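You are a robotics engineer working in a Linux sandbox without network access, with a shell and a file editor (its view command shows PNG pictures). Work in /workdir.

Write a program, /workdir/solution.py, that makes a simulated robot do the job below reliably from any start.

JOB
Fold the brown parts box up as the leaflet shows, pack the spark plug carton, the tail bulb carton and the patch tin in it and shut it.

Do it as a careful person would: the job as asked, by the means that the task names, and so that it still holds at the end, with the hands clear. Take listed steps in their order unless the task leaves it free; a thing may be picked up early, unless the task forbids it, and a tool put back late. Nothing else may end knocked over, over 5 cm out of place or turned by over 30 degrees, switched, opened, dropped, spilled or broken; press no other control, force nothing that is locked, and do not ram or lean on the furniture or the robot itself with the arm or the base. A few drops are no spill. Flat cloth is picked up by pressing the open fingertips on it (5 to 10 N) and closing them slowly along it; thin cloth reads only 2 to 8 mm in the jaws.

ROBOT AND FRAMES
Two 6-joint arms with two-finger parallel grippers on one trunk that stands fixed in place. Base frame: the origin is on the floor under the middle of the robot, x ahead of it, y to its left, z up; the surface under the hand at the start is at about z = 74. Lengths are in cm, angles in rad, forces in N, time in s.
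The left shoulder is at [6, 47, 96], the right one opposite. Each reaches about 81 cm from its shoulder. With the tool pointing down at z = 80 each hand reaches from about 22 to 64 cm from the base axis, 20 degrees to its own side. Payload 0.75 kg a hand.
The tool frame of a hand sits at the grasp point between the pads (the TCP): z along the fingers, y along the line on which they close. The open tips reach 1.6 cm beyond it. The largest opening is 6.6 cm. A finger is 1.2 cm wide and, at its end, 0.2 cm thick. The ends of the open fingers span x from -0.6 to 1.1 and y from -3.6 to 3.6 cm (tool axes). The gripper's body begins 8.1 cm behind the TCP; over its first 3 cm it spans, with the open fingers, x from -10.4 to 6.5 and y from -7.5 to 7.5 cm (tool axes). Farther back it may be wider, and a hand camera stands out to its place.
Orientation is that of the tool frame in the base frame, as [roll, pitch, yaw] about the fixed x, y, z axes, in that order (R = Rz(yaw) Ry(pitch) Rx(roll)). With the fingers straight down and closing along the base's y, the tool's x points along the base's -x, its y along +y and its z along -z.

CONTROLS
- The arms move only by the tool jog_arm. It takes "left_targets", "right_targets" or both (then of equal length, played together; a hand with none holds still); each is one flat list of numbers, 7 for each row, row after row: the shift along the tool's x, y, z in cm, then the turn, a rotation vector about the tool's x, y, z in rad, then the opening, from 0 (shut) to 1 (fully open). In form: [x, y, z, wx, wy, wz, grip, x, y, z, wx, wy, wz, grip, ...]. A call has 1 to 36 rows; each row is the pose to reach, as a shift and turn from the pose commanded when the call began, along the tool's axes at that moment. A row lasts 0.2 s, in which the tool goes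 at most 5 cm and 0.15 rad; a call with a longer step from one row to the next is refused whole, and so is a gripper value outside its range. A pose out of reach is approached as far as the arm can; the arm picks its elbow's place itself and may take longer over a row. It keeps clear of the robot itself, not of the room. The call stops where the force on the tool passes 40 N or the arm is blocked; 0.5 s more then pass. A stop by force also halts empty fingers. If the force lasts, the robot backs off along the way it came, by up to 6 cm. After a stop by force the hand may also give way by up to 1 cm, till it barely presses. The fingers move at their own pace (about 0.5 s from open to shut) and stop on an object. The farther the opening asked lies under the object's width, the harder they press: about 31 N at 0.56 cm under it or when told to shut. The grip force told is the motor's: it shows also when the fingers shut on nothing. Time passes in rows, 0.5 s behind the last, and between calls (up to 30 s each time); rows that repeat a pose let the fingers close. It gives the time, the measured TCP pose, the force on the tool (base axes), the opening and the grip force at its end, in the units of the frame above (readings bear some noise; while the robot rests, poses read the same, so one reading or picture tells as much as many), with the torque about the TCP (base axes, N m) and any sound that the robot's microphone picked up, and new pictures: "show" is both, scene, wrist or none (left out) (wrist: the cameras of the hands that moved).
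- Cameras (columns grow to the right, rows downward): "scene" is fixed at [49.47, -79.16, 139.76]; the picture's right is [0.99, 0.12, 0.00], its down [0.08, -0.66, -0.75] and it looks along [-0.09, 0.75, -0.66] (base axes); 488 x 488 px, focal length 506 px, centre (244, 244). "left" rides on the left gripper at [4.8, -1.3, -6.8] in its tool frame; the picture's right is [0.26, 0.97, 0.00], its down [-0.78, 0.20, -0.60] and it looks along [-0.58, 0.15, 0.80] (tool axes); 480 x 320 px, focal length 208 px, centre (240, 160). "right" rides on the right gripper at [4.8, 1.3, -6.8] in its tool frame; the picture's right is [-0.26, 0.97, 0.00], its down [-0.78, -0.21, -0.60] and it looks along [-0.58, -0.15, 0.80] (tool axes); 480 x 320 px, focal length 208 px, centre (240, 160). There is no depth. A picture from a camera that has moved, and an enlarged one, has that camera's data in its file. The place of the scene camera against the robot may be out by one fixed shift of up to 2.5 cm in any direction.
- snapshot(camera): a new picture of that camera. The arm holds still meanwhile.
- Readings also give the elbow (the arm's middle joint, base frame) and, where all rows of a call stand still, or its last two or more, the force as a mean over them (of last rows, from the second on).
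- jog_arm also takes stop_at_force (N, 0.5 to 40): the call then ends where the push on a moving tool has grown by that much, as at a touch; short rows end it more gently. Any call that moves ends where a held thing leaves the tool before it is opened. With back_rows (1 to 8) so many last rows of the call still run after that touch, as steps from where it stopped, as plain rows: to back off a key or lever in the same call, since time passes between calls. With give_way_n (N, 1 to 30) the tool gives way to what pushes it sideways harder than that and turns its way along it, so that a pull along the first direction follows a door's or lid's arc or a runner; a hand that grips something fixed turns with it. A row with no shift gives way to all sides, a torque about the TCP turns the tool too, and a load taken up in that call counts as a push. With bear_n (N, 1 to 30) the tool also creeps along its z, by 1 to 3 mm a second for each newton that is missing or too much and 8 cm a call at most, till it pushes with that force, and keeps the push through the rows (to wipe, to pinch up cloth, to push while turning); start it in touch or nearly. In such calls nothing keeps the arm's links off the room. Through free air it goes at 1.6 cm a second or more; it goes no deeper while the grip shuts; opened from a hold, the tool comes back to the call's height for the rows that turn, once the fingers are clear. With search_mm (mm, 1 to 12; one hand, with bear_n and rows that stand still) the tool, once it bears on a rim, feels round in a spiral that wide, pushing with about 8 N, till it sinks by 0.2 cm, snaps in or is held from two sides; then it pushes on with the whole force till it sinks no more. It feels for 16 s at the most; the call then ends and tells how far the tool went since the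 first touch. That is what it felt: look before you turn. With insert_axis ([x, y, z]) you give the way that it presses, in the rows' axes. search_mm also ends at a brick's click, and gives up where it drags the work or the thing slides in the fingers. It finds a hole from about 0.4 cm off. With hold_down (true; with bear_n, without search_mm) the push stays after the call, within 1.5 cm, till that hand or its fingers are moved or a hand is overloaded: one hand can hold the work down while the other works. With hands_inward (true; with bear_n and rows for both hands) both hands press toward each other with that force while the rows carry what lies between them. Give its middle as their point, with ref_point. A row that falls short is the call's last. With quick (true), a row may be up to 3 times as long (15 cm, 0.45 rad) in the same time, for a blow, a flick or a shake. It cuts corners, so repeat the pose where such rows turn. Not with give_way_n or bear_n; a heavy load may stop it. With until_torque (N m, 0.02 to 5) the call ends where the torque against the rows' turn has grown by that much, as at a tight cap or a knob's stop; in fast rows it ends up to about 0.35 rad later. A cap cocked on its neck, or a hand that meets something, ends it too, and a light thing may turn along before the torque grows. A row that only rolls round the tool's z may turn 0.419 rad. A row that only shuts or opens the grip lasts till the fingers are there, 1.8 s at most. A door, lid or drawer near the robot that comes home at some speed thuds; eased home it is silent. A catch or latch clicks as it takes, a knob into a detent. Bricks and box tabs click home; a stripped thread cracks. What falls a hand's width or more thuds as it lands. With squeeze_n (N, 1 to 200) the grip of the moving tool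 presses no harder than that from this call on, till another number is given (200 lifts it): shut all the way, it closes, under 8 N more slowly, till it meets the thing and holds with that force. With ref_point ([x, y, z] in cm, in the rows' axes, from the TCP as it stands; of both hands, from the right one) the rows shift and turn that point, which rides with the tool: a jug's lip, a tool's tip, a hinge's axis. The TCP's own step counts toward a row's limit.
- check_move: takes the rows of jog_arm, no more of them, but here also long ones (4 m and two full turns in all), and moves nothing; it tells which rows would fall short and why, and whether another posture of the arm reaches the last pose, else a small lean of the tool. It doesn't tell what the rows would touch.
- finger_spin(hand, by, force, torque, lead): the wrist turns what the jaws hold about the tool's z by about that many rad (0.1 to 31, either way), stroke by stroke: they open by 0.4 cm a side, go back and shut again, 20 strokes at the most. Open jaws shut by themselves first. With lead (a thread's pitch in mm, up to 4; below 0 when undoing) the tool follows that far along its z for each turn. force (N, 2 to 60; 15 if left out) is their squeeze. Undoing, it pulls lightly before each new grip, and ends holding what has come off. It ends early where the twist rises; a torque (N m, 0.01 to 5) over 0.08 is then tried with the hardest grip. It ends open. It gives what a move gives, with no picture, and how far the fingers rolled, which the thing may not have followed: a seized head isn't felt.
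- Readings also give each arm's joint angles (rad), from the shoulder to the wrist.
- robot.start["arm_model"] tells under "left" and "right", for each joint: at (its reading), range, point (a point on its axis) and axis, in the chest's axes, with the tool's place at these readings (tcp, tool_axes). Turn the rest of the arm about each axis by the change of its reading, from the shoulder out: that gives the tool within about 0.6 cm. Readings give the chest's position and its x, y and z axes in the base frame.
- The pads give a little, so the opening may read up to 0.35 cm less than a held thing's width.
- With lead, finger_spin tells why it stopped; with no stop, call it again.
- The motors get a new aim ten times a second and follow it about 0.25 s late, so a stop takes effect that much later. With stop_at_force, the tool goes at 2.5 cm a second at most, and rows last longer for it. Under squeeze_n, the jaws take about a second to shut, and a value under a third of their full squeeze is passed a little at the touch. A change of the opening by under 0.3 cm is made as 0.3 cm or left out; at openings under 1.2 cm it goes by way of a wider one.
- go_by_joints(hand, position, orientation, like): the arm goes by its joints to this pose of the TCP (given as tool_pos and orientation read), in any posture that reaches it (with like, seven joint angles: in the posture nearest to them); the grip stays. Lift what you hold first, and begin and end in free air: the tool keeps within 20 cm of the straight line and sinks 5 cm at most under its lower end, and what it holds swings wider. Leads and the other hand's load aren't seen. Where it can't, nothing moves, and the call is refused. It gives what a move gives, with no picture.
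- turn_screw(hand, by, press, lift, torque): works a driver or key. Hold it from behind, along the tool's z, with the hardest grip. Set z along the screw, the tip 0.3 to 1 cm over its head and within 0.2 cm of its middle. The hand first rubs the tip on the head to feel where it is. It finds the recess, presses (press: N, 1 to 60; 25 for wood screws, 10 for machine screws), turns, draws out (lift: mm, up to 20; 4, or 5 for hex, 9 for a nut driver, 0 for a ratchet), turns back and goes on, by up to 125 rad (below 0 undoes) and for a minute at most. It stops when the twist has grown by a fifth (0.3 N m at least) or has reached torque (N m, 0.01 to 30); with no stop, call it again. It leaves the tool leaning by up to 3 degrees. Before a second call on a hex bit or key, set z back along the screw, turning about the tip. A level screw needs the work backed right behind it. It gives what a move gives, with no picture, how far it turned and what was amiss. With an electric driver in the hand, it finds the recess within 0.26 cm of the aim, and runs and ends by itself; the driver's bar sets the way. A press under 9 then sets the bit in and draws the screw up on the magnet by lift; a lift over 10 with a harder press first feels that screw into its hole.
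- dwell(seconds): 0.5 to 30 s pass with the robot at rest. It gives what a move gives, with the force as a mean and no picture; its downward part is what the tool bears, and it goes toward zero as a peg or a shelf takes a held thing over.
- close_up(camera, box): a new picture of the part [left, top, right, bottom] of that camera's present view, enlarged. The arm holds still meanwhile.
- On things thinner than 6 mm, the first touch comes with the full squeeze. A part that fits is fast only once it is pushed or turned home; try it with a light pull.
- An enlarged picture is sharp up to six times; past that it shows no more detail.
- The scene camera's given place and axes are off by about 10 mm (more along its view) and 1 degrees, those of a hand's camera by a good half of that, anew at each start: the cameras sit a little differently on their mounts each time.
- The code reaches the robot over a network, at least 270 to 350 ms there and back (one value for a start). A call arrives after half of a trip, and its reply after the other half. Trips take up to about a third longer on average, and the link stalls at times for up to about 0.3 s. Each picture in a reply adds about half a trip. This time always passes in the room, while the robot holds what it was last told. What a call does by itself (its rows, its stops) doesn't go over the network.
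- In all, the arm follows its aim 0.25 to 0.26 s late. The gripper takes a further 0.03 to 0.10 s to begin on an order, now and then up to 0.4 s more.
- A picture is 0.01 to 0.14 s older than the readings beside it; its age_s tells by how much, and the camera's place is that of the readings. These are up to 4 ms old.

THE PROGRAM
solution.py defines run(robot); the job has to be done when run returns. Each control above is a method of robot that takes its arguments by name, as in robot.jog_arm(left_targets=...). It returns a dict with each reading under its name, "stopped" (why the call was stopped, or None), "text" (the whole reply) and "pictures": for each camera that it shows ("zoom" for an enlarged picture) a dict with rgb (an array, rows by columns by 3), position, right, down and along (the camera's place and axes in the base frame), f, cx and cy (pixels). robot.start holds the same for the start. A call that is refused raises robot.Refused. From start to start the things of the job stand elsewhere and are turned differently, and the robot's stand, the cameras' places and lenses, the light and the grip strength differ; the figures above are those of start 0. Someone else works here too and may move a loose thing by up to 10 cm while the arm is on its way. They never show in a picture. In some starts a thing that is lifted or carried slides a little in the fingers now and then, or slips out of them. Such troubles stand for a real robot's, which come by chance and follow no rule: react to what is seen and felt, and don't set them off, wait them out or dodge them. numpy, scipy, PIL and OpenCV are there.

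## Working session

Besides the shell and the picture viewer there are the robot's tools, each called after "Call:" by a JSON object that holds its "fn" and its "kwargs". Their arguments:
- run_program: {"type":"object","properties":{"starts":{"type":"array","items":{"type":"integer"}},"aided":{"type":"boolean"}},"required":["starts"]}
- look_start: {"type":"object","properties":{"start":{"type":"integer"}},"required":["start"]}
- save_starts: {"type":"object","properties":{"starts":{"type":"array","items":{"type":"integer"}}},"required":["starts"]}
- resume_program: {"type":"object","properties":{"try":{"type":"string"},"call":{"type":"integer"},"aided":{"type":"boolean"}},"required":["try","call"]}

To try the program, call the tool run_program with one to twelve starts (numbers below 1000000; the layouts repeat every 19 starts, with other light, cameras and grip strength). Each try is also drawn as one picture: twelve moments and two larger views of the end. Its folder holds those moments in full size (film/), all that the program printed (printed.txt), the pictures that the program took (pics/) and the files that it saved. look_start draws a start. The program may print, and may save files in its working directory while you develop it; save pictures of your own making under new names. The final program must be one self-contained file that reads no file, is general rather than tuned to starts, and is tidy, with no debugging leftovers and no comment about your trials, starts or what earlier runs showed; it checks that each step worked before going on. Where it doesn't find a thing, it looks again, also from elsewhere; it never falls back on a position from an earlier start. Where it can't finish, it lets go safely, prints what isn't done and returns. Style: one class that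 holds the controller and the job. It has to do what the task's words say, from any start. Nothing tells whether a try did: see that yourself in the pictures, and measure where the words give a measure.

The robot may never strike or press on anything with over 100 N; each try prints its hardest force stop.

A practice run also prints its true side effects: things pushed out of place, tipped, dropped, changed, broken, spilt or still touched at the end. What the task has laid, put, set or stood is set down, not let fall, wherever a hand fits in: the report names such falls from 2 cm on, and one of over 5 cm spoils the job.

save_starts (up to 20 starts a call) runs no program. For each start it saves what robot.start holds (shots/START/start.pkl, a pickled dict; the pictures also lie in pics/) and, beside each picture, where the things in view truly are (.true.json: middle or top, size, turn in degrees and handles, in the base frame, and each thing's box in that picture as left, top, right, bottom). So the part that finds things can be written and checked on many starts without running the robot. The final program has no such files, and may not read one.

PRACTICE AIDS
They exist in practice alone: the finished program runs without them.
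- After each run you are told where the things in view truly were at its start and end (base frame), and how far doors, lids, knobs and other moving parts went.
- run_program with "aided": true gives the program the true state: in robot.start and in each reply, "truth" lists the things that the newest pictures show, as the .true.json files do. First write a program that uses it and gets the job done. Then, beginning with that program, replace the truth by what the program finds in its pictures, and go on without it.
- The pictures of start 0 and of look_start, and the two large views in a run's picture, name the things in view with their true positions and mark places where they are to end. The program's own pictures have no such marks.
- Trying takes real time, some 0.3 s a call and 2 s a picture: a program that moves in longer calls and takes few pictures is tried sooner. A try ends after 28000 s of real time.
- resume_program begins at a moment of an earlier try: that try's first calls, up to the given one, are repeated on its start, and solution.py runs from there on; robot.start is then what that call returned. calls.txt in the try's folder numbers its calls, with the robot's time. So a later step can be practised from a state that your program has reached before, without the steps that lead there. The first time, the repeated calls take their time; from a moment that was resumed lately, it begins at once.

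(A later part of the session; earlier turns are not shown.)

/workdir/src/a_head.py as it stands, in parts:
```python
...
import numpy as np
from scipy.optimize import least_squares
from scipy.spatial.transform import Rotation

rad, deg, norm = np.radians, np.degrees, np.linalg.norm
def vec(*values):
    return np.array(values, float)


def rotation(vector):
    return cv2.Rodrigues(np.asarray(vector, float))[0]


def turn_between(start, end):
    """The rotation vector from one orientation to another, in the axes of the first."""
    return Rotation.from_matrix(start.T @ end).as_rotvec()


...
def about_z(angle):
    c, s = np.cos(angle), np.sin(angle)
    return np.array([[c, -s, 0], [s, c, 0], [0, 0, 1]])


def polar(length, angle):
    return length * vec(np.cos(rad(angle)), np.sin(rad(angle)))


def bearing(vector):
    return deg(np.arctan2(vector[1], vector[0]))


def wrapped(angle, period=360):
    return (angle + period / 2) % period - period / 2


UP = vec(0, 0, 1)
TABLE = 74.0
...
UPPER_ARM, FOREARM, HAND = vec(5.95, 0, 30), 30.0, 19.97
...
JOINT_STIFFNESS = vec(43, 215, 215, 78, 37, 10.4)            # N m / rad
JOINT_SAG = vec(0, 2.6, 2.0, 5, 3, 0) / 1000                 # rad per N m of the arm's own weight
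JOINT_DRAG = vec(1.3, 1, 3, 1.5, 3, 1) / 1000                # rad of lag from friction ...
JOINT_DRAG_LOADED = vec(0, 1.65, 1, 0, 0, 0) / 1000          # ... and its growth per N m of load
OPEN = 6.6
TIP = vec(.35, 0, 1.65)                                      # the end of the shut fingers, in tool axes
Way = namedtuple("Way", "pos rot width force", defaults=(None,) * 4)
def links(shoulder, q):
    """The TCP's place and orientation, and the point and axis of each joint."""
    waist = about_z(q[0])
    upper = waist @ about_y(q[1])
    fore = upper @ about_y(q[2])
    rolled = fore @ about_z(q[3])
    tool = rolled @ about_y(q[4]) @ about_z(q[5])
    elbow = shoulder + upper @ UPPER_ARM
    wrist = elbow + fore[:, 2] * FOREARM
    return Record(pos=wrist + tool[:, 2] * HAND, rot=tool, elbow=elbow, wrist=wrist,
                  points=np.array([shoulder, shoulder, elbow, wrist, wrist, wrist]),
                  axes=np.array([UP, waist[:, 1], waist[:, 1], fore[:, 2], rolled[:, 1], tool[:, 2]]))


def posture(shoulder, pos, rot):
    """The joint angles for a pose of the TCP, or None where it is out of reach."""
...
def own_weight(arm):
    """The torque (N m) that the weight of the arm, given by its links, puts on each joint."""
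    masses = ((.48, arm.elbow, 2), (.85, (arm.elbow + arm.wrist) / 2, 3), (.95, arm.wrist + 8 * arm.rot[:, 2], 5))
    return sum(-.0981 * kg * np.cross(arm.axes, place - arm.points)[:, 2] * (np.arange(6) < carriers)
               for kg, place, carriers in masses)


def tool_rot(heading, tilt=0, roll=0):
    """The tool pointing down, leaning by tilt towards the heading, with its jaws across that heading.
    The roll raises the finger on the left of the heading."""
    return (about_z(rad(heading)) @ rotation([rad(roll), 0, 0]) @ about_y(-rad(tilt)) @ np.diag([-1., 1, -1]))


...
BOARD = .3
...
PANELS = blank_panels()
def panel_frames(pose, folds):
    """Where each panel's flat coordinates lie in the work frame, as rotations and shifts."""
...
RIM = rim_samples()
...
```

```bash
cd /workdir; cat > src/b_sight.py <<'E'
# ----------------------------------------------------------------------------------------------- pictures

Thing = namedtuple("Thing", "size hue place")                # hue: OpenCV range; place: (X, Y) in the box
THINGS = {
    "patch tin": Thing(vec(7.5, 4.6, 2.0), (55, 92), (4.1, .8)),
    "tail bulb carton": Thing(vec(5.8, 2.8, 2.6), (98, 125), (-5.0, .8)),
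    "spark plug carton": Thing(vec(8.5, 2.4, 2.4), (17, 34), (-.9, .8)),
}


def estimate(residuals, spread, start=None, weight=1.0, rounds=3):
    """Robust Gauss-Newton fit of values expected within spread of zero. Returns them and their information."""
    values = np.zeros(len(spread)) if start is None else start
    for _ in range(rounds):
        misses = residuals(values)
        slopes = np.array([residuals(values + step) - misses for step in np.diag(spread * 1e-4)]) * 1e4
        weighted = slopes * weight / (1 + misses ** 2)
        information = weighted @ slopes.T + np.eye(len(spread))
        values = values - spread * np.linalg.solve(information, weighted @ misses + values / spread)
    return values, information / np.outer(spread, spread)


def shifted(camera, error):
    return camera[0] + error[:3], rotation(error[3:]) @ camera[1]


def project(view, camera, points):
    """The pixels and depths of points."""
    seen = (points - camera[0]) @ camera[1]
    return seen[..., :2] / np.maximum(seen[..., 2:], .5) * view.focus + view.centre, seen[..., 2]


def sight_lines(view, camera, pixels):
    """The direction through each pixel, per unit of depth."""
    return np.c_[(pixels - view.centre) / view.focus, np.ones(len(pixels))] @ camera[1].T


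def look_up(image, pixels, outside=0):
    """The values of a one-channel image at a table of pixels."""
    return cv2.remap(image, pixels.astype("f4"), None, cv2.INTER_LINEAR, borderValue=outside)


def placed(frames, panels, points, moved=True):
    return np.einsum("nij,nj->ni", frames[0][panels], points) + frames[1][panels] * moved


def hits_board(frames, origin, lines):
    """Which of the lines from the origin meet a panel."""
    hit = np.zeros(len(lines), bool)
    for panel, rot, shift in zip(PANELS.values(), *frames):
        start, ways = (origin - shift) @ rot, lines @ rot
        edges = np.roll(panel.outline, -1, 0) - panel.outline
        normals = edges[:, ::-1] * (1, -1) / norm(edges, axis=1)[:, None]
        normals = np.r_[np.c_[normals, np.zeros(len(edges))], [UP, -UP]]
        limits = np.r_[(normals[:-2, :2] * panel.outline).sum(1), BOARD, 0]
        rates = ways @ normals.T + 1e-12
        reach = (limits - normals @ start) / rates
        hit |= np.where(rates < 0, reach, 0).max(1) < np.where(rates > 0, reach, np.inf).min(1)
    return hit


def silhouette(view, camera, frames):
    """The rim samples that bound the box in a picture, with their pixels, normals and pixels per cm."""
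    points = placed(frames, RIM.panel, RIM.point)
    pixels, depths = project(view, camera, points)
    index = np.flatnonzero((depths > 4) & (pixels > 2).all(1) & (pixels < vec(*view.tint.shape[::-1]) - 3).all(1))
    points, pixels, scale = points[index], pixels[index], view.focus / depths[index]
    along = project(view, camera, points + .02 * placed(frames, RIM.panel[index], RIM.along[index], False))[0] - pixels
    outward = RIM.outward[index] + np.outer(RIM.point[index, 2] / BOARD * 2 - 1, UP)
    outward = project(view, camera, points + .02 * placed(frames, RIM.panel[index], outward, False))[0] - pixels
    normals = along[:, ::-1] * (1, -1) / (norm(along, axis=1)[:, None] + 1e-9)
    normals *= np.sign((normals * outward).sum(1))[:, None]
    free = norm(along, axis=1) > .005 * scale
    for gap in (.02, .45):
        free &= ~hits_board(frames, camera[0], sight_lines(view, camera, pixels + normals * gap * scale[:, None]))
    return Record(index=index[free], pixels=pixels[free], normals=normals[free], scale=scale[free],
                  points=points[free])


def find_edges(view, camera, frames, reach):
    """The edges of brown board in a picture, within reach (cm) of where the silhouette is expected."""
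    rim = silhouette(view, camera, frames)
    if not len(rim.index):
        return Record(index=rim.index, pixels=rim.pixels, normals=rim.normals, scale=rim.scale, visible=0)
    radius = np.clip(reach * rim.scale, 2.5, 30)[:, None]
    steps = np.arange(-np.ceil(radius.max()) - 3, radius.max() + 3.1, .5)
    line = rim.pixels[:, None] + rim.normals[:, None] * steps[:, None]
    tint, brown, hidden = look_up(view.tint, line), look_up(view.brown, line), look_up(view.hidden, line, 1)
    steps = steps[6:-6]
    fall = np.maximum(tint[:, 4:-8] - tint[:, 8:-4], 0) * (brown[:, :-12] > .5) * (brown[:, 12:] < .5)
    best = (fall * np.exp(-.5 * (steps / radius) ** 2) * (abs(steps) <= radius)).argmax(1)
    weights = (fall * (abs(steps - steps[best, None]) <= 1)) ** 2
    offsets = weights @ steps / (weights.sum(1) + 1e-9)
    rows = np.arange(len(best))
    found = (fall[rows, best] > .15 * view.contrast) & (np.maximum(hidden[rows, best], hidden[rows, best + 12]) < .1)
    return Record(index=rim.index[found], pixels=(rim.pixels + rim.normals * offsets[:, None])[found],
                  normals=rim.normals[found], scale=rim.scale[found],
                  visible=(hidden[:, len(steps) // 2:len(steps) // 2 + 13].max(1) < .1).sum())


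def align(views, pose, folds, spreads, reaches):
    """Fits the box's pose, some of its folds and the cameras' errors to the edges in the views.
    spreads: those of the pose, of the folds by name, and of each view's camera."""
    pose_spread, fold_spreads, camera_spreads = spreads
    first = 3 + len(fold_spreads)
    spread = np.concatenate([pose_spread, list(fold_spreads.values()), *camera_spreads])

    def state(values):
        changed = {name: folds[name] + change for name, change in zip(fold_spreads, values[3:])}
        cameras = [shifted(view.camera, error) for view, error in zip(views, values[first:].reshape(-1, 6))]
        return pose + values[:3], {**folds, **changed}, cameras

    def misses(values):
        *box, cameras = state(values)
        frames = panel_frames(*box)
        return np.concatenate([
            ((project(view, camera, placed(frames, RIM.panel[found.index], RIM.point[found.index]))[0] - found.pixels)
             * found.normals).sum(1) / (.4 + found.scale * max(.04, reach / 5))
            for view, camera, found in zip(views, cameras, edges)])

    values = np.zeros(len(spread))
    for reach in reaches:
        *box, cameras = state(values)
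        edges = [find_edges(view, camera, panel_frames(*box), reach) for view, camera in zip(views, cameras)]
        values, information = estimate(misses, spread, values, weight=.2)
    pose, folds, cameras = state(values)
    matched = (abs(misses(values)) < 2).sum()
    doubt = np.sqrt(np.diag(np.linalg.inv(information)))
    return Record(pose=pose, folds=folds, cameras=cameras, matched=matched, information=information,
                  share=matched / max(1, sum(found.visible for found in edges)),
                  doubt=doubt[:3], fold_doubt=dict(zip(fold_spreads, doubt[3:])))


def probes(view, frames, most=200):
    """Points a little inside and a little outside the box's silhouette in a view."""
    rim = silhouette(view, view.camera, frames)
    some = slice(None, None, len(rim.index) // most + 1)
    across = np.c_[rim.normals[some], np.zeros(len(rim.index[some]))] @ view.camera[1].T
    return rim.points[some] - .6 * across, rim.points[some] + .6 * across


def agreement(view, inside, outside):
    """For each row of probes, how many more of them agree with the picture than not."""
    values = []
    for points in (inside, outside):
        pixels, depths = project(view, view.camera, points)
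        values.append((look_up(view.evidence, pixels) * (depths > 2)).sum(1))
    return values[0] - values[1]


def search(view, pose, folds, span, turn):
    """The pose within span (cm) and turn (degrees) at which the box's silhouette fits a view best."""
    for spacing in (1.5, .5):
        inside, outside = (points - vec(*pose[:2], 0) for points in probes(view, panel_frames(pose, folds)))
        if not len(inside):
            break
        grid = np.arange(-span, span + .01, spacing)
        shifts = np.array([(pose[0] + x, pose[1] + y, 0) for x in grid for y in grid])[:, None]
        turns = np.arange(-turn, turn + .01, 3 * spacing)
        scores = np.array([agreement(view, *(points @ about_z(rad(angle)).T + shifts for points in (inside, outside)))
                           for angle in turns])
        angle, shift = np.unravel_index(scores.argmax(), scores.shape)
        pose, span, turn = vec(*shifts[shift, 0, :2], pose[2] + turns[angle]), 2, 6
    return pose


def fit_thing(view, thing, floor):
    """Each patch of the thing's colour in a view that has its shape: (misfit in cm, x, y, heading)."""
    hue, saturation, value = cv2.split(cv2.cvtColor(view.balanced, cv2.COLOR_RGB2HSV))
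    vivid = 165 if thing.hue[0] < 40 else 55
    mask = ((thing.hue[0] <= hue) & (hue <= thing.hue[1]) & (saturation > vivid) & (value > 25)).astype("u1")
    mask = cv2.morphologyEx(mask, cv2.MORPH_OPEN, np.ones((2, 2), "u1"), anchor=(0, 0))
    count, labels = cv2.connectedComponents(cv2.dilate(mask, np.ones((7, 7), "u1")))
    corners = np.array([(x, y, z) for x in (-.5, .5) for y in (-.5, .5) for z in (0, 1)]) * thing.size
    ways = np.array([polar(1, angle) for angle in range(0, 360, 10)])
    found = []
    for label in range(1, count):
        patch = np.argwhere((labels == label) & (mask > 0))[:, ::-1].astype(float)
        line = sight_lines(view, view.camera, patch.mean(0)[None])[0]
        depth = (TABLE + floor + thing.size[2] / 2 - view.camera[0][2]) / min(line[2], -1e-3)
        scale = view.focus / depth
        if len(patch) < max(12, .15 * thing.size[1] * thing.size[2] * scale ** 2):
            continue
        middle, outline = view.camera[0] + line * depth, (patch @ ways.T).max(0) + .5

        def misses(values):
            points = corners @ about_z(rad(heading + values[2])).T + vec(*(middle[:2] + values[:2]), TABLE + floor)
            return ((project(view, view.camera, points)[0] @ ways.T).max(0) - outline) / (1 + .15 * scale)

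        fits = []
        for heading in (0, 45, 90, 135):
            values = estimate(misses, vec(3, 3, 30), rounds=8)[0]
            fits.append((abs(misses(values)).mean() * (1 / scale + .15), *(middle[:2] + values[:2]), heading + values[2]))
        found.append(min(fits))
    return sorted(found)


class Miss(Exception):
    """A step did not come off."""


E
cat > src/c_motion.py <<'E'
class BoxJob:
    """Drives the two arms through the job."""

    def __init__(self, robot):
        self.robot, self.reply = robot, robot.start
        self.clicks = 0
        self.scene_error = np.zeros(6)
        self.scene_picture = robot.start["pictures"].get("scene")
        self.pose, self.folds = vec(43, 5, 180), dict.fromkeys(PANELS, 0.0)
        self.places = {}
        self.take_arms(mirrored=False)

    # ------------------------------------------------------------------------------------------ readings

    def take_arms(self, mirrored):
        """Assigns the arm on the side of the box's front wall and the arm on the side of its lid."""
        self.mirror = vec(1, -1 if mirrored else 1, 1)
        self.arms = self.front_arm, self.lid_arm = [
            Record(name=name, side=side, shoulder=vec(6, 47 * side, 96), offsets=np.zeros(6), eye=np.zeros(6),
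                   trim=np.zeros(6), heading=np.zeros(6), toe=TIP, width=OPEN)
            for name, side in zip(("right", "left") if mirrored else ("left", "right"), (1, -1))]
        for arm in self.arms:
            self.resync(arm)
            self.aim_at_rest(arm)

    def call(self, control, **arguments):
        reply = getattr(self.robot, control)(**arguments)
        if "left_joint angles" in reply:
            self.reply = reply
        self.clicks += sum(line.count("click") for line in reply["text"].splitlines() if "heard" in line)
        return reply

    def joints(self, arm):
        """The joint angles as read."""
        angles = vec(*self.reply[arm.name + "_joint angles"])[[0, 1, 3, 4, 5, 6]]
        return angles * (vec(-1, 1, 1, -1, 1, -1) if arm.side > 0 else 1)

    def measured(self, arm):
        return links(arm.shoulder, self.joints(arm) + arm.offsets)

    def opening(self, arm):
        return self.reply[arm.name + "_width"]

    def box_rot(self):
        return about_z(rad(self.pose[2]))

    def from_box(self, *point):
        return vec(*self.pose[:2], TABLE) + self.box_rot() @ point

    def to_box(self, point):
        return (point - vec(*self.pose[:2], TABLE)) @ self.box_rot()

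    # -------------------------------------------------------------------------------------------- motion

    def resync(self, arm):
        """Takes the pose that the arm rests in as the one it was last told."""
        q = self.joints(arm)
        told = links(arm.shoulder, q - JOINT_SAG * own_weight(links(arm.shoulder, q)))
        arm.told = Way(*shifted((told.pos, told.rot), arm.trim), arm.width)

    def aim_at_rest(self, arm):
        now = self.measured(arm)
        arm.aim, arm.last = Way(now.pos, now.rot, arm.width, np.zeros(3)), self.joints(arm) + arm.offsets

    def command(self, arm, q, force, width):
        """The pose to tell so that the soft arm comes to the posture q and pushes with the force."""
        now = links(arm.shoulder, q)
        weight = own_weight(now)
        push = np.cross(now.axes, now.pos + now.rot @ arm.toe - now.points) @ force / 100
        q = q + push / JOINT_STIFFNESS
        arm.heading, arm.last = np.clip(arm.heading + (q - arm.last) / .002, -1, 1), q
        drag = arm.heading * (JOINT_DRAG + JOINT_DRAG_LOADED * abs(weight - push))
        told = links(arm.shoulder, q - arm.offsets + drag - JOINT_SAG * weight)
        return Way(*shifted((told.pos, told.rot), arm.trim), width)

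    def rows(self, arm, ways, step, turn):
        """Commands that lead through the ways, in steps of at most step (cm) and turn (rad)."""
        start, path = arm.aim, []
        for way in ways:
            end = Way(*(old if new is None else new for old, new in zip(start, way)))
            spin = turn_between(start.rot, end.rot)
            count = max(norm(end.pos - start.pos) / step, norm(spin) / turn, (norm(end.force) - norm(start.force)) / 3)
            for part in np.linspace(0, 1, max(1, int(np.ceil(count))) + 1)[1:]:
                q = posture(arm.shoulder, start.pos + (end.pos - start.pos) * part, start.rot @ rotation(spin * part))
                if q is None:
                    raise Miss("a place is out of reach")
                path.append((q, start.force + (end.force - start.force) * part, end.width))
            start = end
        arm.aim = start
        return [self.command(arm, *point) for point in path]

    def send(self, plans, rest=1, **options):
        """Plays the commands of one or both arms, given as pairs of arm and rows."""
        arms = [arm for arm, _ in plans]
        queue = [[rows[min(index, len(rows) - 1)] for _, rows in plans]
                 for index in range(max(len(rows) for _, rows in plans) + rest)]
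        while queue:
            path, last = [], [arm.told for arm in arms]
            while queue and len(path) < 36:
                spins = [turn_between(old.rot, new.rot) for old, new in zip(last, queue[0])]
                parts = int(max(max(norm(new.pos - old.pos) / 4.5, norm(spin) / .145)
                                for old, new, spin in zip(last, queue[0], spins))) + 1
                last = queue.pop(0) if parts == 1 else [
                    Way(old.pos + (new.pos - old.pos) / parts, old.rot @ rotation(spin / parts), old.width)
                    for old, new, spin in zip(last, queue[0], spins)]
                path.append(last)
            for arm, rows in zip(arms, zip(*path)):
                options[arm.name + "_targets"] = [float(value) for row in rows for value in (
                    *((row.pos - arm.told.pos) @ arm.told.rot * self.mirror),
                    *(turn_between(arm.told.rot, row.rot) * self.mirror * self.mirror[1]),
                    np.clip(row.width / OPEN, 0, 1))]
                arm.told, arm.width = rows[-1], rows[-1].width
            stopped = self.call("jog_arm", **options)["stopped"]
            if stopped:
                for arm in arms:
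                    self.resync(arm)
                if "held thing" not in stopped:
                    for arm in arms:
                        self.aim_at_rest(arm)
                    raise Miss("the hand was stopped")
                queue[:0] = path[int(re.search(r"row (\d+)", stopped).group(1)) - 1:]

    def move(self, arm, *ways, step=2.5, turn=.11, **options):
        self.send([(arm, self.rows(arm, ways, step, turn))], **options)

    def move_both(self, ways, step=2.5, turn=.11, **options):
        self.send([(arm, self.rows(arm, own, step, turn)) for arm, own in zip(self.arms, ways)], **options)

    def settle(self, arm):
        """Trims away what the arm, in free air, still lacks of its aim."""
        for _ in range(2):
            now = self.measured(arm)
            error = np.r_[arm.aim.pos - now.pos, now.rot @ turn_between(now.rot, arm.aim.rot)]
            if norm(error[:3]) < .15 and norm(error[3:]) < .012:
                return
            arm.trim += error * vec(.75, .75, .75, .5, .5, .5)
            q = posture(arm.shoulder, arm.aim.pos, arm.aim.rot)
            arm.last = q - .75 * (q - self.joints(arm) - arm.offsets)
            self.send([(arm, [self.command(arm, q, np.zeros(3), arm.width)])])

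    def swing(self, arm, way, height):
        """Ways that rise to a height over the table, swing by the joints to the way's end and sink to it."""
        ends = [Way(vec(*end.pos[:2], max(end.pos[2], TABLE + height + TIP[2])), end.rot) for end in (arm.aim, way)]
        first, last = (posture(arm.shoulder, end.pos, end.rot) for end in ends)
        if first is None or last is None:
            raise Miss("a place is out of reach")
        fine = [links(arm.shoulder, q) for q in np.linspace(first, last, 61)]
        for now, level in zip(fine, np.linspace(ends[0].pos[2], ends[1].pos[2], 61)):
            now.pos[2] = max(now.pos[2], level)
        effort = np.cumsum([0] + [max(norm(b.pos - a.pos) / 3.2, norm(turn_between(a.rot, b.rot)) / .12)
                                  for a, b in zip(fine, fine[1:])])
        picks = np.searchsorted(effort, np.linspace(0, effort[-1], int(effort[-1]) + 2)[1:-1])
        return [Way(force=np.zeros(3)), ends[0], *(Way(fine[i].pos, fine[i].rot, way.width) for i in picks), ends[1], way]

    def travel(self, arm, way, height=9.0):
        self.move(arm, *self.swing(arm, way, height), step=4, turn=.14)

    def rest_way(self, arm):
        return Way(vec(27, 46 * arm.side, 98), tool_rot(0, 10), OPEN)

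    def park(self, arm, height=9.0):
        if norm(arm.aim.pos - self.rest_way(arm).pos) > 1:
            self.travel(arm, self.rest_way(arm), height)

    def way(self, arm, point, rot, width=None, force=(0, 0, 0), toe=TIP):
        """The way that brings a point of the tool to a point of the box frame, pushing with a force in its axes."""
        arm.toe = toe
        return Way(self.from_box(*point) - rot @ toe, rot, width, self.box_rot() @ force)

    def reaching(self, arm, *points, heading=None):
        """The most upright orientation in which the arm reaches all of the points with ease."""
        heading = bearing(np.mean(points, 0) - arm.shoulder) if heading is None else heading
        for tilt in range(5, 50, 5):
            rot = tool_rot(heading, tilt)
            postures = [posture(arm.shoulder, point, rot) for point in points]
            if all(q is not None and q[2] > .95 and q[4] > .3 for q in postures):
                return rot
        raise Miss("a place is out of reach")

E
cat > src/d_vision.py <<'E'
    # -------------------------------------------------------------------------------------------- vision

    def body(self, arm):
        """Spheres that cover an arm."""
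        now, half = self.measured(arm), self.opening(arm) / 2
        tool = [((0, 0, -20), (0, 0, -11), 4), ((0, -7, -9.5), (0, 7, -9.5), 2.2), ((-9, 0, -10), (3, 0, -11), 2.5),
                ((5.5, 0, -9), (7, 0, -11), 3.4), ((.3, half, 1), (0, half + 1.5, -8), 1.2),
                ((.3, -half, 1), (0, -half - 1.5, -8), 1.2)]
        bend = now.elbow - UPPER_ARM[0] * unit_across(now)
        bars = [(arm.shoulder - 12 * UP, arm.shoulder, 7), (arm.shoulder, bend, 4), (bend, now.elbow, 4.5),
                (now.elbow, now.wrist, 4), *((now.pos + now.rot @ a, now.pos + now.rot @ b, r) for a, b, r in tool)]
        return np.array([(*point, radius) for start, end, radius in bars
                         for point in np.linspace(start, end, int(1.5 * norm(end - start) / radius) + 2)])

    def camera_of(self, view, errors=None):
        """Where a view was taken from, given the arm's joint offsets and eye error, or the scene camera's error."""
        if view.arm is None:
            return shifted(view.given, self.scene_error if errors is None else errors)
        errors = np.r_[view.arm.offsets, view.arm.eye] if errors is None else errors
        read, true = links(view.arm.shoulder, view.joints), links(view.arm.shoulder, view.joints + errors[:6])
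        place, axes = shifted(((view.given[0] - read.pos) @ read.rot, read.rot.T @ view.given[1]), errors[6:])
        return true.pos + true.rot @ place, true.rot @ axes

    def view_of(self, picture, arm=None):
        """A picture with its camera and with what it shows of brown board."""
        axes = Rotation.from_matrix(np.stack([picture["right"], picture["down"], picture["along"]], 1)).as_matrix()
        view = Record(arm=arm, joints=arm and self.joints(arm), focus=picture["f"],
                      centre=vec(picture["cx"], picture["cy"]) - .5,
                      given=(self.mirror * picture["position"], self.mirror[:, None] * axes))
        view.camera = self.camera_of(view)
        rgb = cv2.GaussianBlur(picture["rgb"].astype("f4"), (0, 0), .7)
        hidden = np.zeros(rgb.shape[:2], "u1")
        spheres = np.concatenate([self.body(other) for other in self.arms])
        for (pixel, depth), radius in zip(zip(*project(view, view.camera, spheres[:, :3])), spheres[:, 3]):
            if depth > 2 * radius + 1:
                cv2.circle(hidden, tuple(int(value) for value in pixel), int(radius * view.focus / depth), 1, -1)
        warmth = (rgb[..., 0] - rgb[..., 2]) / (rgb[..., 0] + rgb[..., 2] + 20)
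        plain = (abs(warmth) < .1) & (rgb.mean(2) > 45) & (rgb.mean(2) < 160) & (hidden == 0)
        grey = np.median(rgb[plain], 0) if plain.sum() > 500 else vec(90, 90, 90)
        rgb *= (grey.mean() / grey).astype("f4")
        view.balanced = np.clip(rgb, 0, 255).astype("u1")
        view.tint = rgb[..., 0] - rgb[..., 2]
        warmth = view.tint / (rgb[..., 0] + rgb[..., 2] + 20)
        brown = (warmth > .11) & (rgb[..., 0] > rgb[..., 1]) & ((warmth < .55) | (rgb[..., 0] < 110))
        dark = cv2.morphologyEx(((rgb.max(2) < .55 * grey.mean()) & ~brown).astype("u1"), cv2.MORPH_OPEN,
                                np.ones((7, 7), "u1"))
        hidden |= cv2.dilate(dark, np.ones((5, 5), "u1"))
        view.brown, view.hidden = brown.astype("f4"), hidden.astype("f4")
        view.contrast = np.median(view.tint[brown]) if brown.any() else 50
        view.evidence = cv2.GaussianBlur(np.where(brown, 1, view.hidden - 1).astype("f4"), (0, 0), 2)
        return view

    def hand_view(self, arm):
        return self.view_of(self.call("snapshot", camera=arm.name)["pictures"][arm.name], arm)

    def scene_view(self, around=None, radius=30):
        """A new picture of the scene camera, enlarged around a point if one is given."""
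        if around is None:
            self.scene_picture = self.call("snapshot", camera="scene")["pictures"]["scene"]
            return self.view_of(self.scene_picture)
        whole = self.view_of(self.scene_picture)
        pixel, depth = project(whole, whole.camera, around)
        size = vec(*whole.tint.shape[::-1])
        half = int(min(radius * whole.focus / depth, size.min() / 2))
        middle = np.clip(pixel, half, size - half).astype(int)
        box = [int(value) for value in (*(middle - half), *(middle + half))]
        return self.view_of(self.call("close_up", camera="scene", box=box)["pictures"]["zoom"])

E
python3 - <<'E'
import re
p='/workdir/src/d_vision.py'; s=open(p).read()
s=s.replace("        bend = now.elbow - UPPER_ARM[0] * unit_across(now)\n","")
s=s.replace("(arm.shoulder, bend, 4), (bend, now.elbow, 4.5),","(arm.shoulder, now.crook, 4), (now.crook, now.elbow, 4.5),")
open(p,'w').write(s)
p='/workdir/src/a_head.py'; s=open(p).read()
s=s.replace("rot=tool, elbow=elbow, wrist=wrist,\n","rot=tool, elbow=elbow, wrist=wrist,\n                  crook=shoulder + upper[:, 2] * UPPER_ARM[2],\n").replace("from scipy.optimize import least_squares\n","")
open(p,'w').write(s)
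E
cat > src/e_setup.py <<'E'
    def sweep_ways(self, arm):
        """Varied poses from which the hand's camera sees the flat blank."""
        middle = self.from_box(0, 4 - 9 * arm.side, 0) - arm.shoulder
        ways = []
        for turn, distance, height, spin, tilt, roll in SWEEP:
            heading = bearing(middle) + turn * arm.side
            for shorter in range(0, 20, 2):
                pos = vec(*(arm.shoulder[:2] + polar(min(norm(middle[:2]), 56) + distance - shorter, heading)), TABLE + height)
                rot = tool_rot(heading + spin * arm.side, tilt, roll * arm.side)
                q = posture(arm.shoulder, pos, rot)
                if q is not None and q[2] > .9 and q[4] > .35 and pos[0] < 52:
                    ways.append(Way(pos, rot, OPEN))
                    break
        return ways

E
cat >> src/b_sight.py <<'E'
# turn from the blank's bearing, distance beyond it, height, spin, tilt, roll
SWEEP = ((0, 0, 20, 0, 30, 0), (8, 2, 15, 55, 20, 0), (4, 0, 13, 50, 15, -35), (0, -8, 15, 0, 55, 0),
         (-6, 2, 15, -45, 20, 0), (-4, 2, 13, -30, 15, 35), (0, 4, 12, 10, 15, 0))


E
cat > dev/h.py <<'E'


# ======================================================================== practice harness
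import pickle, os, sys, time, traceback
np.set_printoptions(precision=2, suppress=True, linewidth=220)
TNAME={'front':'front wall','top':'wall top','inner':'inner wall','back':'back wall','lid':'lid','flap':'lid flap'}
class Dev(BoxJob):
    def __init__(s,robot):
        s.n=0; s.truth={}; s.log=[]; s.note(robot.start); super().__init__(robot)
    def note(s,r):
        s.seen={x['name'].replace('brown parts ','').replace('box ',''):x for x in r.get('truth') or []}; s.truth.update(s.seen)
    def call(s,control,**k):
        s.n+=1; r=super().call(control,**k); s.note(r)
        if r.get('stopped'): print(s.n,'STOPPED',r['stopped'][:70])
        for l in r['text'].split('\n'):
            if 'heard' in l or 'short' in l: print(s.n,'NOTE',l[:120])
        return r
    def true_pose(s):
        b=s.truth['box']; m=s.mirror[1]
        return vec(b['centre'][0],b['centre'][1]*m,(b['yaw'] if m>0 else 180-b['yaw'])%360)
    def tname(s,n):
        if n in TNAME: return TNAME[n]
        if ' ' not in n or 'tab' in n: return None
        h,p=n.split(' ',1); return ('right ' if (h=='near')==(s.mirror[1]>0) else 'left ')+{'wing':'lid wing'}.get(p,p)
    def true_folds(s): return {n:s.truth.get(s.tname(n),{}).get('now',0.) for n in PANELS}
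    def ang(s):
        sh=lambda n:''.join(w[0] for w in n.split()) if ' ' in n else n
        return ' '.join(f"{sh(n)}={a:.0f}" for n,a in s.true_folds().items() if abs(a)>1.5)
    def state(s): return {k:v for k,v in s.__dict__.items() if k not in('robot','log')}
    def save(s,name):
        pickle.dump(s.state(),open(name+'.pkl','wb')); print('saved',name,'at call',s.n)
    def load(s,f): s.__dict__.update(pickle.load(open(f,'rb')))
E
cat > dev/x1.py <<'E'
def run(robot):
    d=Dev(robot); D=[]
    d.move_both([d.swing(a,d.rest_way(a),9) for a in d.arms],step=4,turn=.14)
    if abs(wrapped(d.true_pose()[2]))<90: d.take_arms(True)
    d.pose=d.true_pose()
    def keep(cam,arm,**k):
        r=d.call('close_up' if k else 'snapshot',camera=cam,**k); D.append((r['pictures']['zoom' if k else cam],arm and arm.side,{k:v for k,v in d.reply.items() if k!='pictures'}))
    keep('scene',None)
    whole=d.view_of(D[0][0]); pixel,depth=project(whole,whole.camera,d.from_box(0,6,0)); half=int(min(30*whole.focus/depth,244)); m=np.clip(pixel,half,488-half).astype(int)
    keep('scene',None,box=[int(v) for v in(*(m-half),*(m+half))])
    for arm in d.arms:
        for w in d.sweep_ways(arm):
            d.travel(arm,w); keep(arm.name,arm); print(arm.name,d.joints(arm),d.measured(arm).pos-w.pos)
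        d.park(arm)
    pickle.dump((D,d.truth,d.mirror,d.pose),open('cal.pkl','wb')); print(d.reply['clock'])
E
cat > tools/mk.sh <<'E'
#!/bin/bash
# mk.sh [experiment]: build solution.py from src/, with the practice harness if an experiment is named
cd /workdir; cat src/*.py > solution.py
if [ -n "$1" ]; then cat dev/h.py dev/$1.py >> solution.py; fi
python3 -c "import ast;ast.parse(open('solution.py').read())"
E
chmod +x tools/mk.sh; tools/mk.sh x1
cat > tools/off.py <<'E'
# offline helpers
import glob
exec(''.join(open(f).read() for f in sorted(glob.glob('/workdir/src/*.py')))+open('/workdir/dev/h.py').read())
class Fake:
    def __init__(s,start): s.start=start
def start(i): return pickle.load(open(f'/workdir/shots/{i}/start.pkl','rb'))
E
python3 - <<'E'
exec(open('/workdir/tools/off.py').read())
import json
for i in range(19):
    d=Dev(Fake(start(i))); j=json.load(open(f'/workdir/shots/{i}/pics/000_scene.true.json')); d.note({'truth':j if isinstance(j,list) else j['things']})
    if abs(wrapped(d.true_pose()[2]))<90: d.take_arms(True)
    d.pose=d.true_pose(); o=[]
    for a in d.arms:
        d.rows(a,d.swing(a,d.rest_way(a),9),4,.14); W=d.sweep_ways(a); n=0
        for w in W: n+=len(d.rows(a,d.swing(a,w,9),4,.14))
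        o.append((len(W),n))
        if i in(0,18):
            for w in W: print('   ',w.pos,posture(a.shoulder,w.pos,w.rot))
    print(i,o)
E
```

```text
    [43.31  5.24 94.  ] [-0.84  0.42  1.48  0.    0.72 -0.  ]
    [50.29  9.55 89.  ] [-0.81  0.76  1.01  0.32  1.22 -1.15]
    [46.13  7.94 87.  ] [-0.7   0.49  1.67 -0.54  0.4  -0.44]
    [39.91 -0.05 89.  ] [-0.86  0.72  1.09 -0.3   1.13  0.98]
    [41.53  1.16 87.  ] [-1.06  0.61  1.45  0.71  0.69 -0.01]
    [45.98  2.26 86.  ] [-0.86  0.81  1.    0.06  1.07 -0.21]
    [32.64 -9.56 94.  ] [ 0.95  0.11  1.94  0.    0.57 -0.  ]
    [ 38.97 -12.18  89.  ] [ 0.94  0.41  1.62 -0.37  0.98  1.28]
    [29.57 -5.24 89.  ] [ 0.95  0.38  1.67  0.35  0.9  -1.09]
    [31.01 -6.08 87.  ] [ 1.2   0.34  1.93 -0.93  0.57  0.3 ]
    [34.96 -6.3  86.  ] [ 0.97  0.47  1.62 -0.07  0.8   0.24]
0 [(6, 82), (5, 71)]
1 [(6, 83), (5, 71)]
2 [(6, 82), (5, 70)]
3 [(6, 82), (6, 82)]
4 [(6, 80), (6, 83)]
5 [(5, 69), (6, 84)]
6 [(6, 81), (6, 83)]
7 [(5, 69), (6, 83)]
8 [(6, 83), (5, 71)]
9 [(5, 71), (6, 82)]
10 [(6, 82), (5, 72)]
11 [(5, 72), (6, 82)]
12 [(5, 71), (5, 72)]
13 [(5, 68), (6, 84)]
14 [(6, 83), (5, 70)]
15 [(5, 73), (5, 71)]
16 [(5, 70), (6, 84)]
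17 [(5, 72), (6, 82)]
    [46.72 25.57 94.  ] [-0.48  0.12  1.93 -0.    0.57  0.  ]
    [51.19 30.77 89.  ] [-0.47  0.42  1.61  0.37  0.98 -1.28]
    [45.92 20.32 89.  ] [-0.48  0.39  1.66 -0.35  0.9   1.09]
    [46.83 21.73 87.  ] [-0.74  0.35  1.93  0.93  0.57 -0.3 ]
    [50.26 23.71 86.  ] [-0.5   0.47  1.62  0.07  0.8  -0.24]
    [37.06 -0.4  94.  ] [ 0.98  0.42  1.48  0.    0.72 -0.  ]
    [44.57 -3.68 89.  ] [ 0.95  0.76  1.01 -0.32  1.22  1.15]
    [40.23 -2.68 87.  ] [0.84 0.49 1.67 0.54 0.4  0.44]
    [32.94  4.36 89.  ] [ 1.    0.72  1.09  0.3   1.13 -0.98]
    [34.72  3.39 87.  ] [ 1.2   0.61  1.45 -0.71  0.69  0.01]
    [39.27  2.93 86.  ] [ 1.    0.81  1.   -0.06  1.07  0.21]
18 [(5, 68), (6, 84)]
```

```bash
cd /workdir; ls; ls src dev tools; wc -l src/*.py dev/*.py; cat tools/mk.sh
```

```text
dev
pics
runs
shots
solution.py
src
start0
tools
dev:
e1.py
e10.py
e11.py
e12.py
e13.py
e14.py
e15.py
e16.py
e17.py
e18.py
e19.py
e2.py
e20.py
e21.py
e22.py
e23.py
e24.py
e3.py
e4.py
e5.py
e6.py
e7.py
e8.py
e9.py
flat.py
h.py
kin.py
lib.py
look.py
prim.py
x1.py

src:
a_head.py
b_sight.py
c_motion.py
d_vision.py
e_setup.py

tools:
fit1.py
fit2.py
fit3.py
fit4.py
fit5.py
geom.py
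last.sh
mk.sh
mont.py
off.py
post.py
r1.py
r2.py
rect.py
t1.py
t2.py
t3.py
t4.py
t5.py
top.py
  189 src/a_head.py
  206 src/b_sight.py
  179 src/c_motion.py
   67 src/d_vision.py
   15 src/e_setup.py
   11 dev/e1.py
   23 dev/e10.py
    8 dev/e11.py
   16 dev/e12.py
   11 dev/e13.py
   15 dev/e14.py
   25 dev/e15.py
   15 dev/e16.py
   14 dev/e17.py
   11 dev/e18.py
    9 dev/e19.py
   17 dev/e2.py
   17 dev/e20.py
   15 dev/e21.py
   14 dev/e22.py
   17 dev/e23.py
   10 dev/e24.py
   31 dev/e3.py
   17 dev/e4.py
   33 dev/e5.py
   17 dev/e6.py
   22 dev/e7.py
   17 dev/e8.py
   17 dev/e9.py
   39 dev/flat.py
   32 dev/h.py
   27 dev/kin.py
  220 dev/lib.py
    2 dev/look.py
  106 dev/prim.py
   15 dev/x1.py
 1499 total
#!/bin/bash
# mk.sh [experiment]: build solution.py from src/, with the practice harness if an experiment is named
cd /workdir; cat src/*.py > solution.py
if [ -n "$1" ]; then cat dev/h.py dev/$1.py >> solution.py; fi
python3 -c "import ast;ast.parse(open('solution.py').read())"
```

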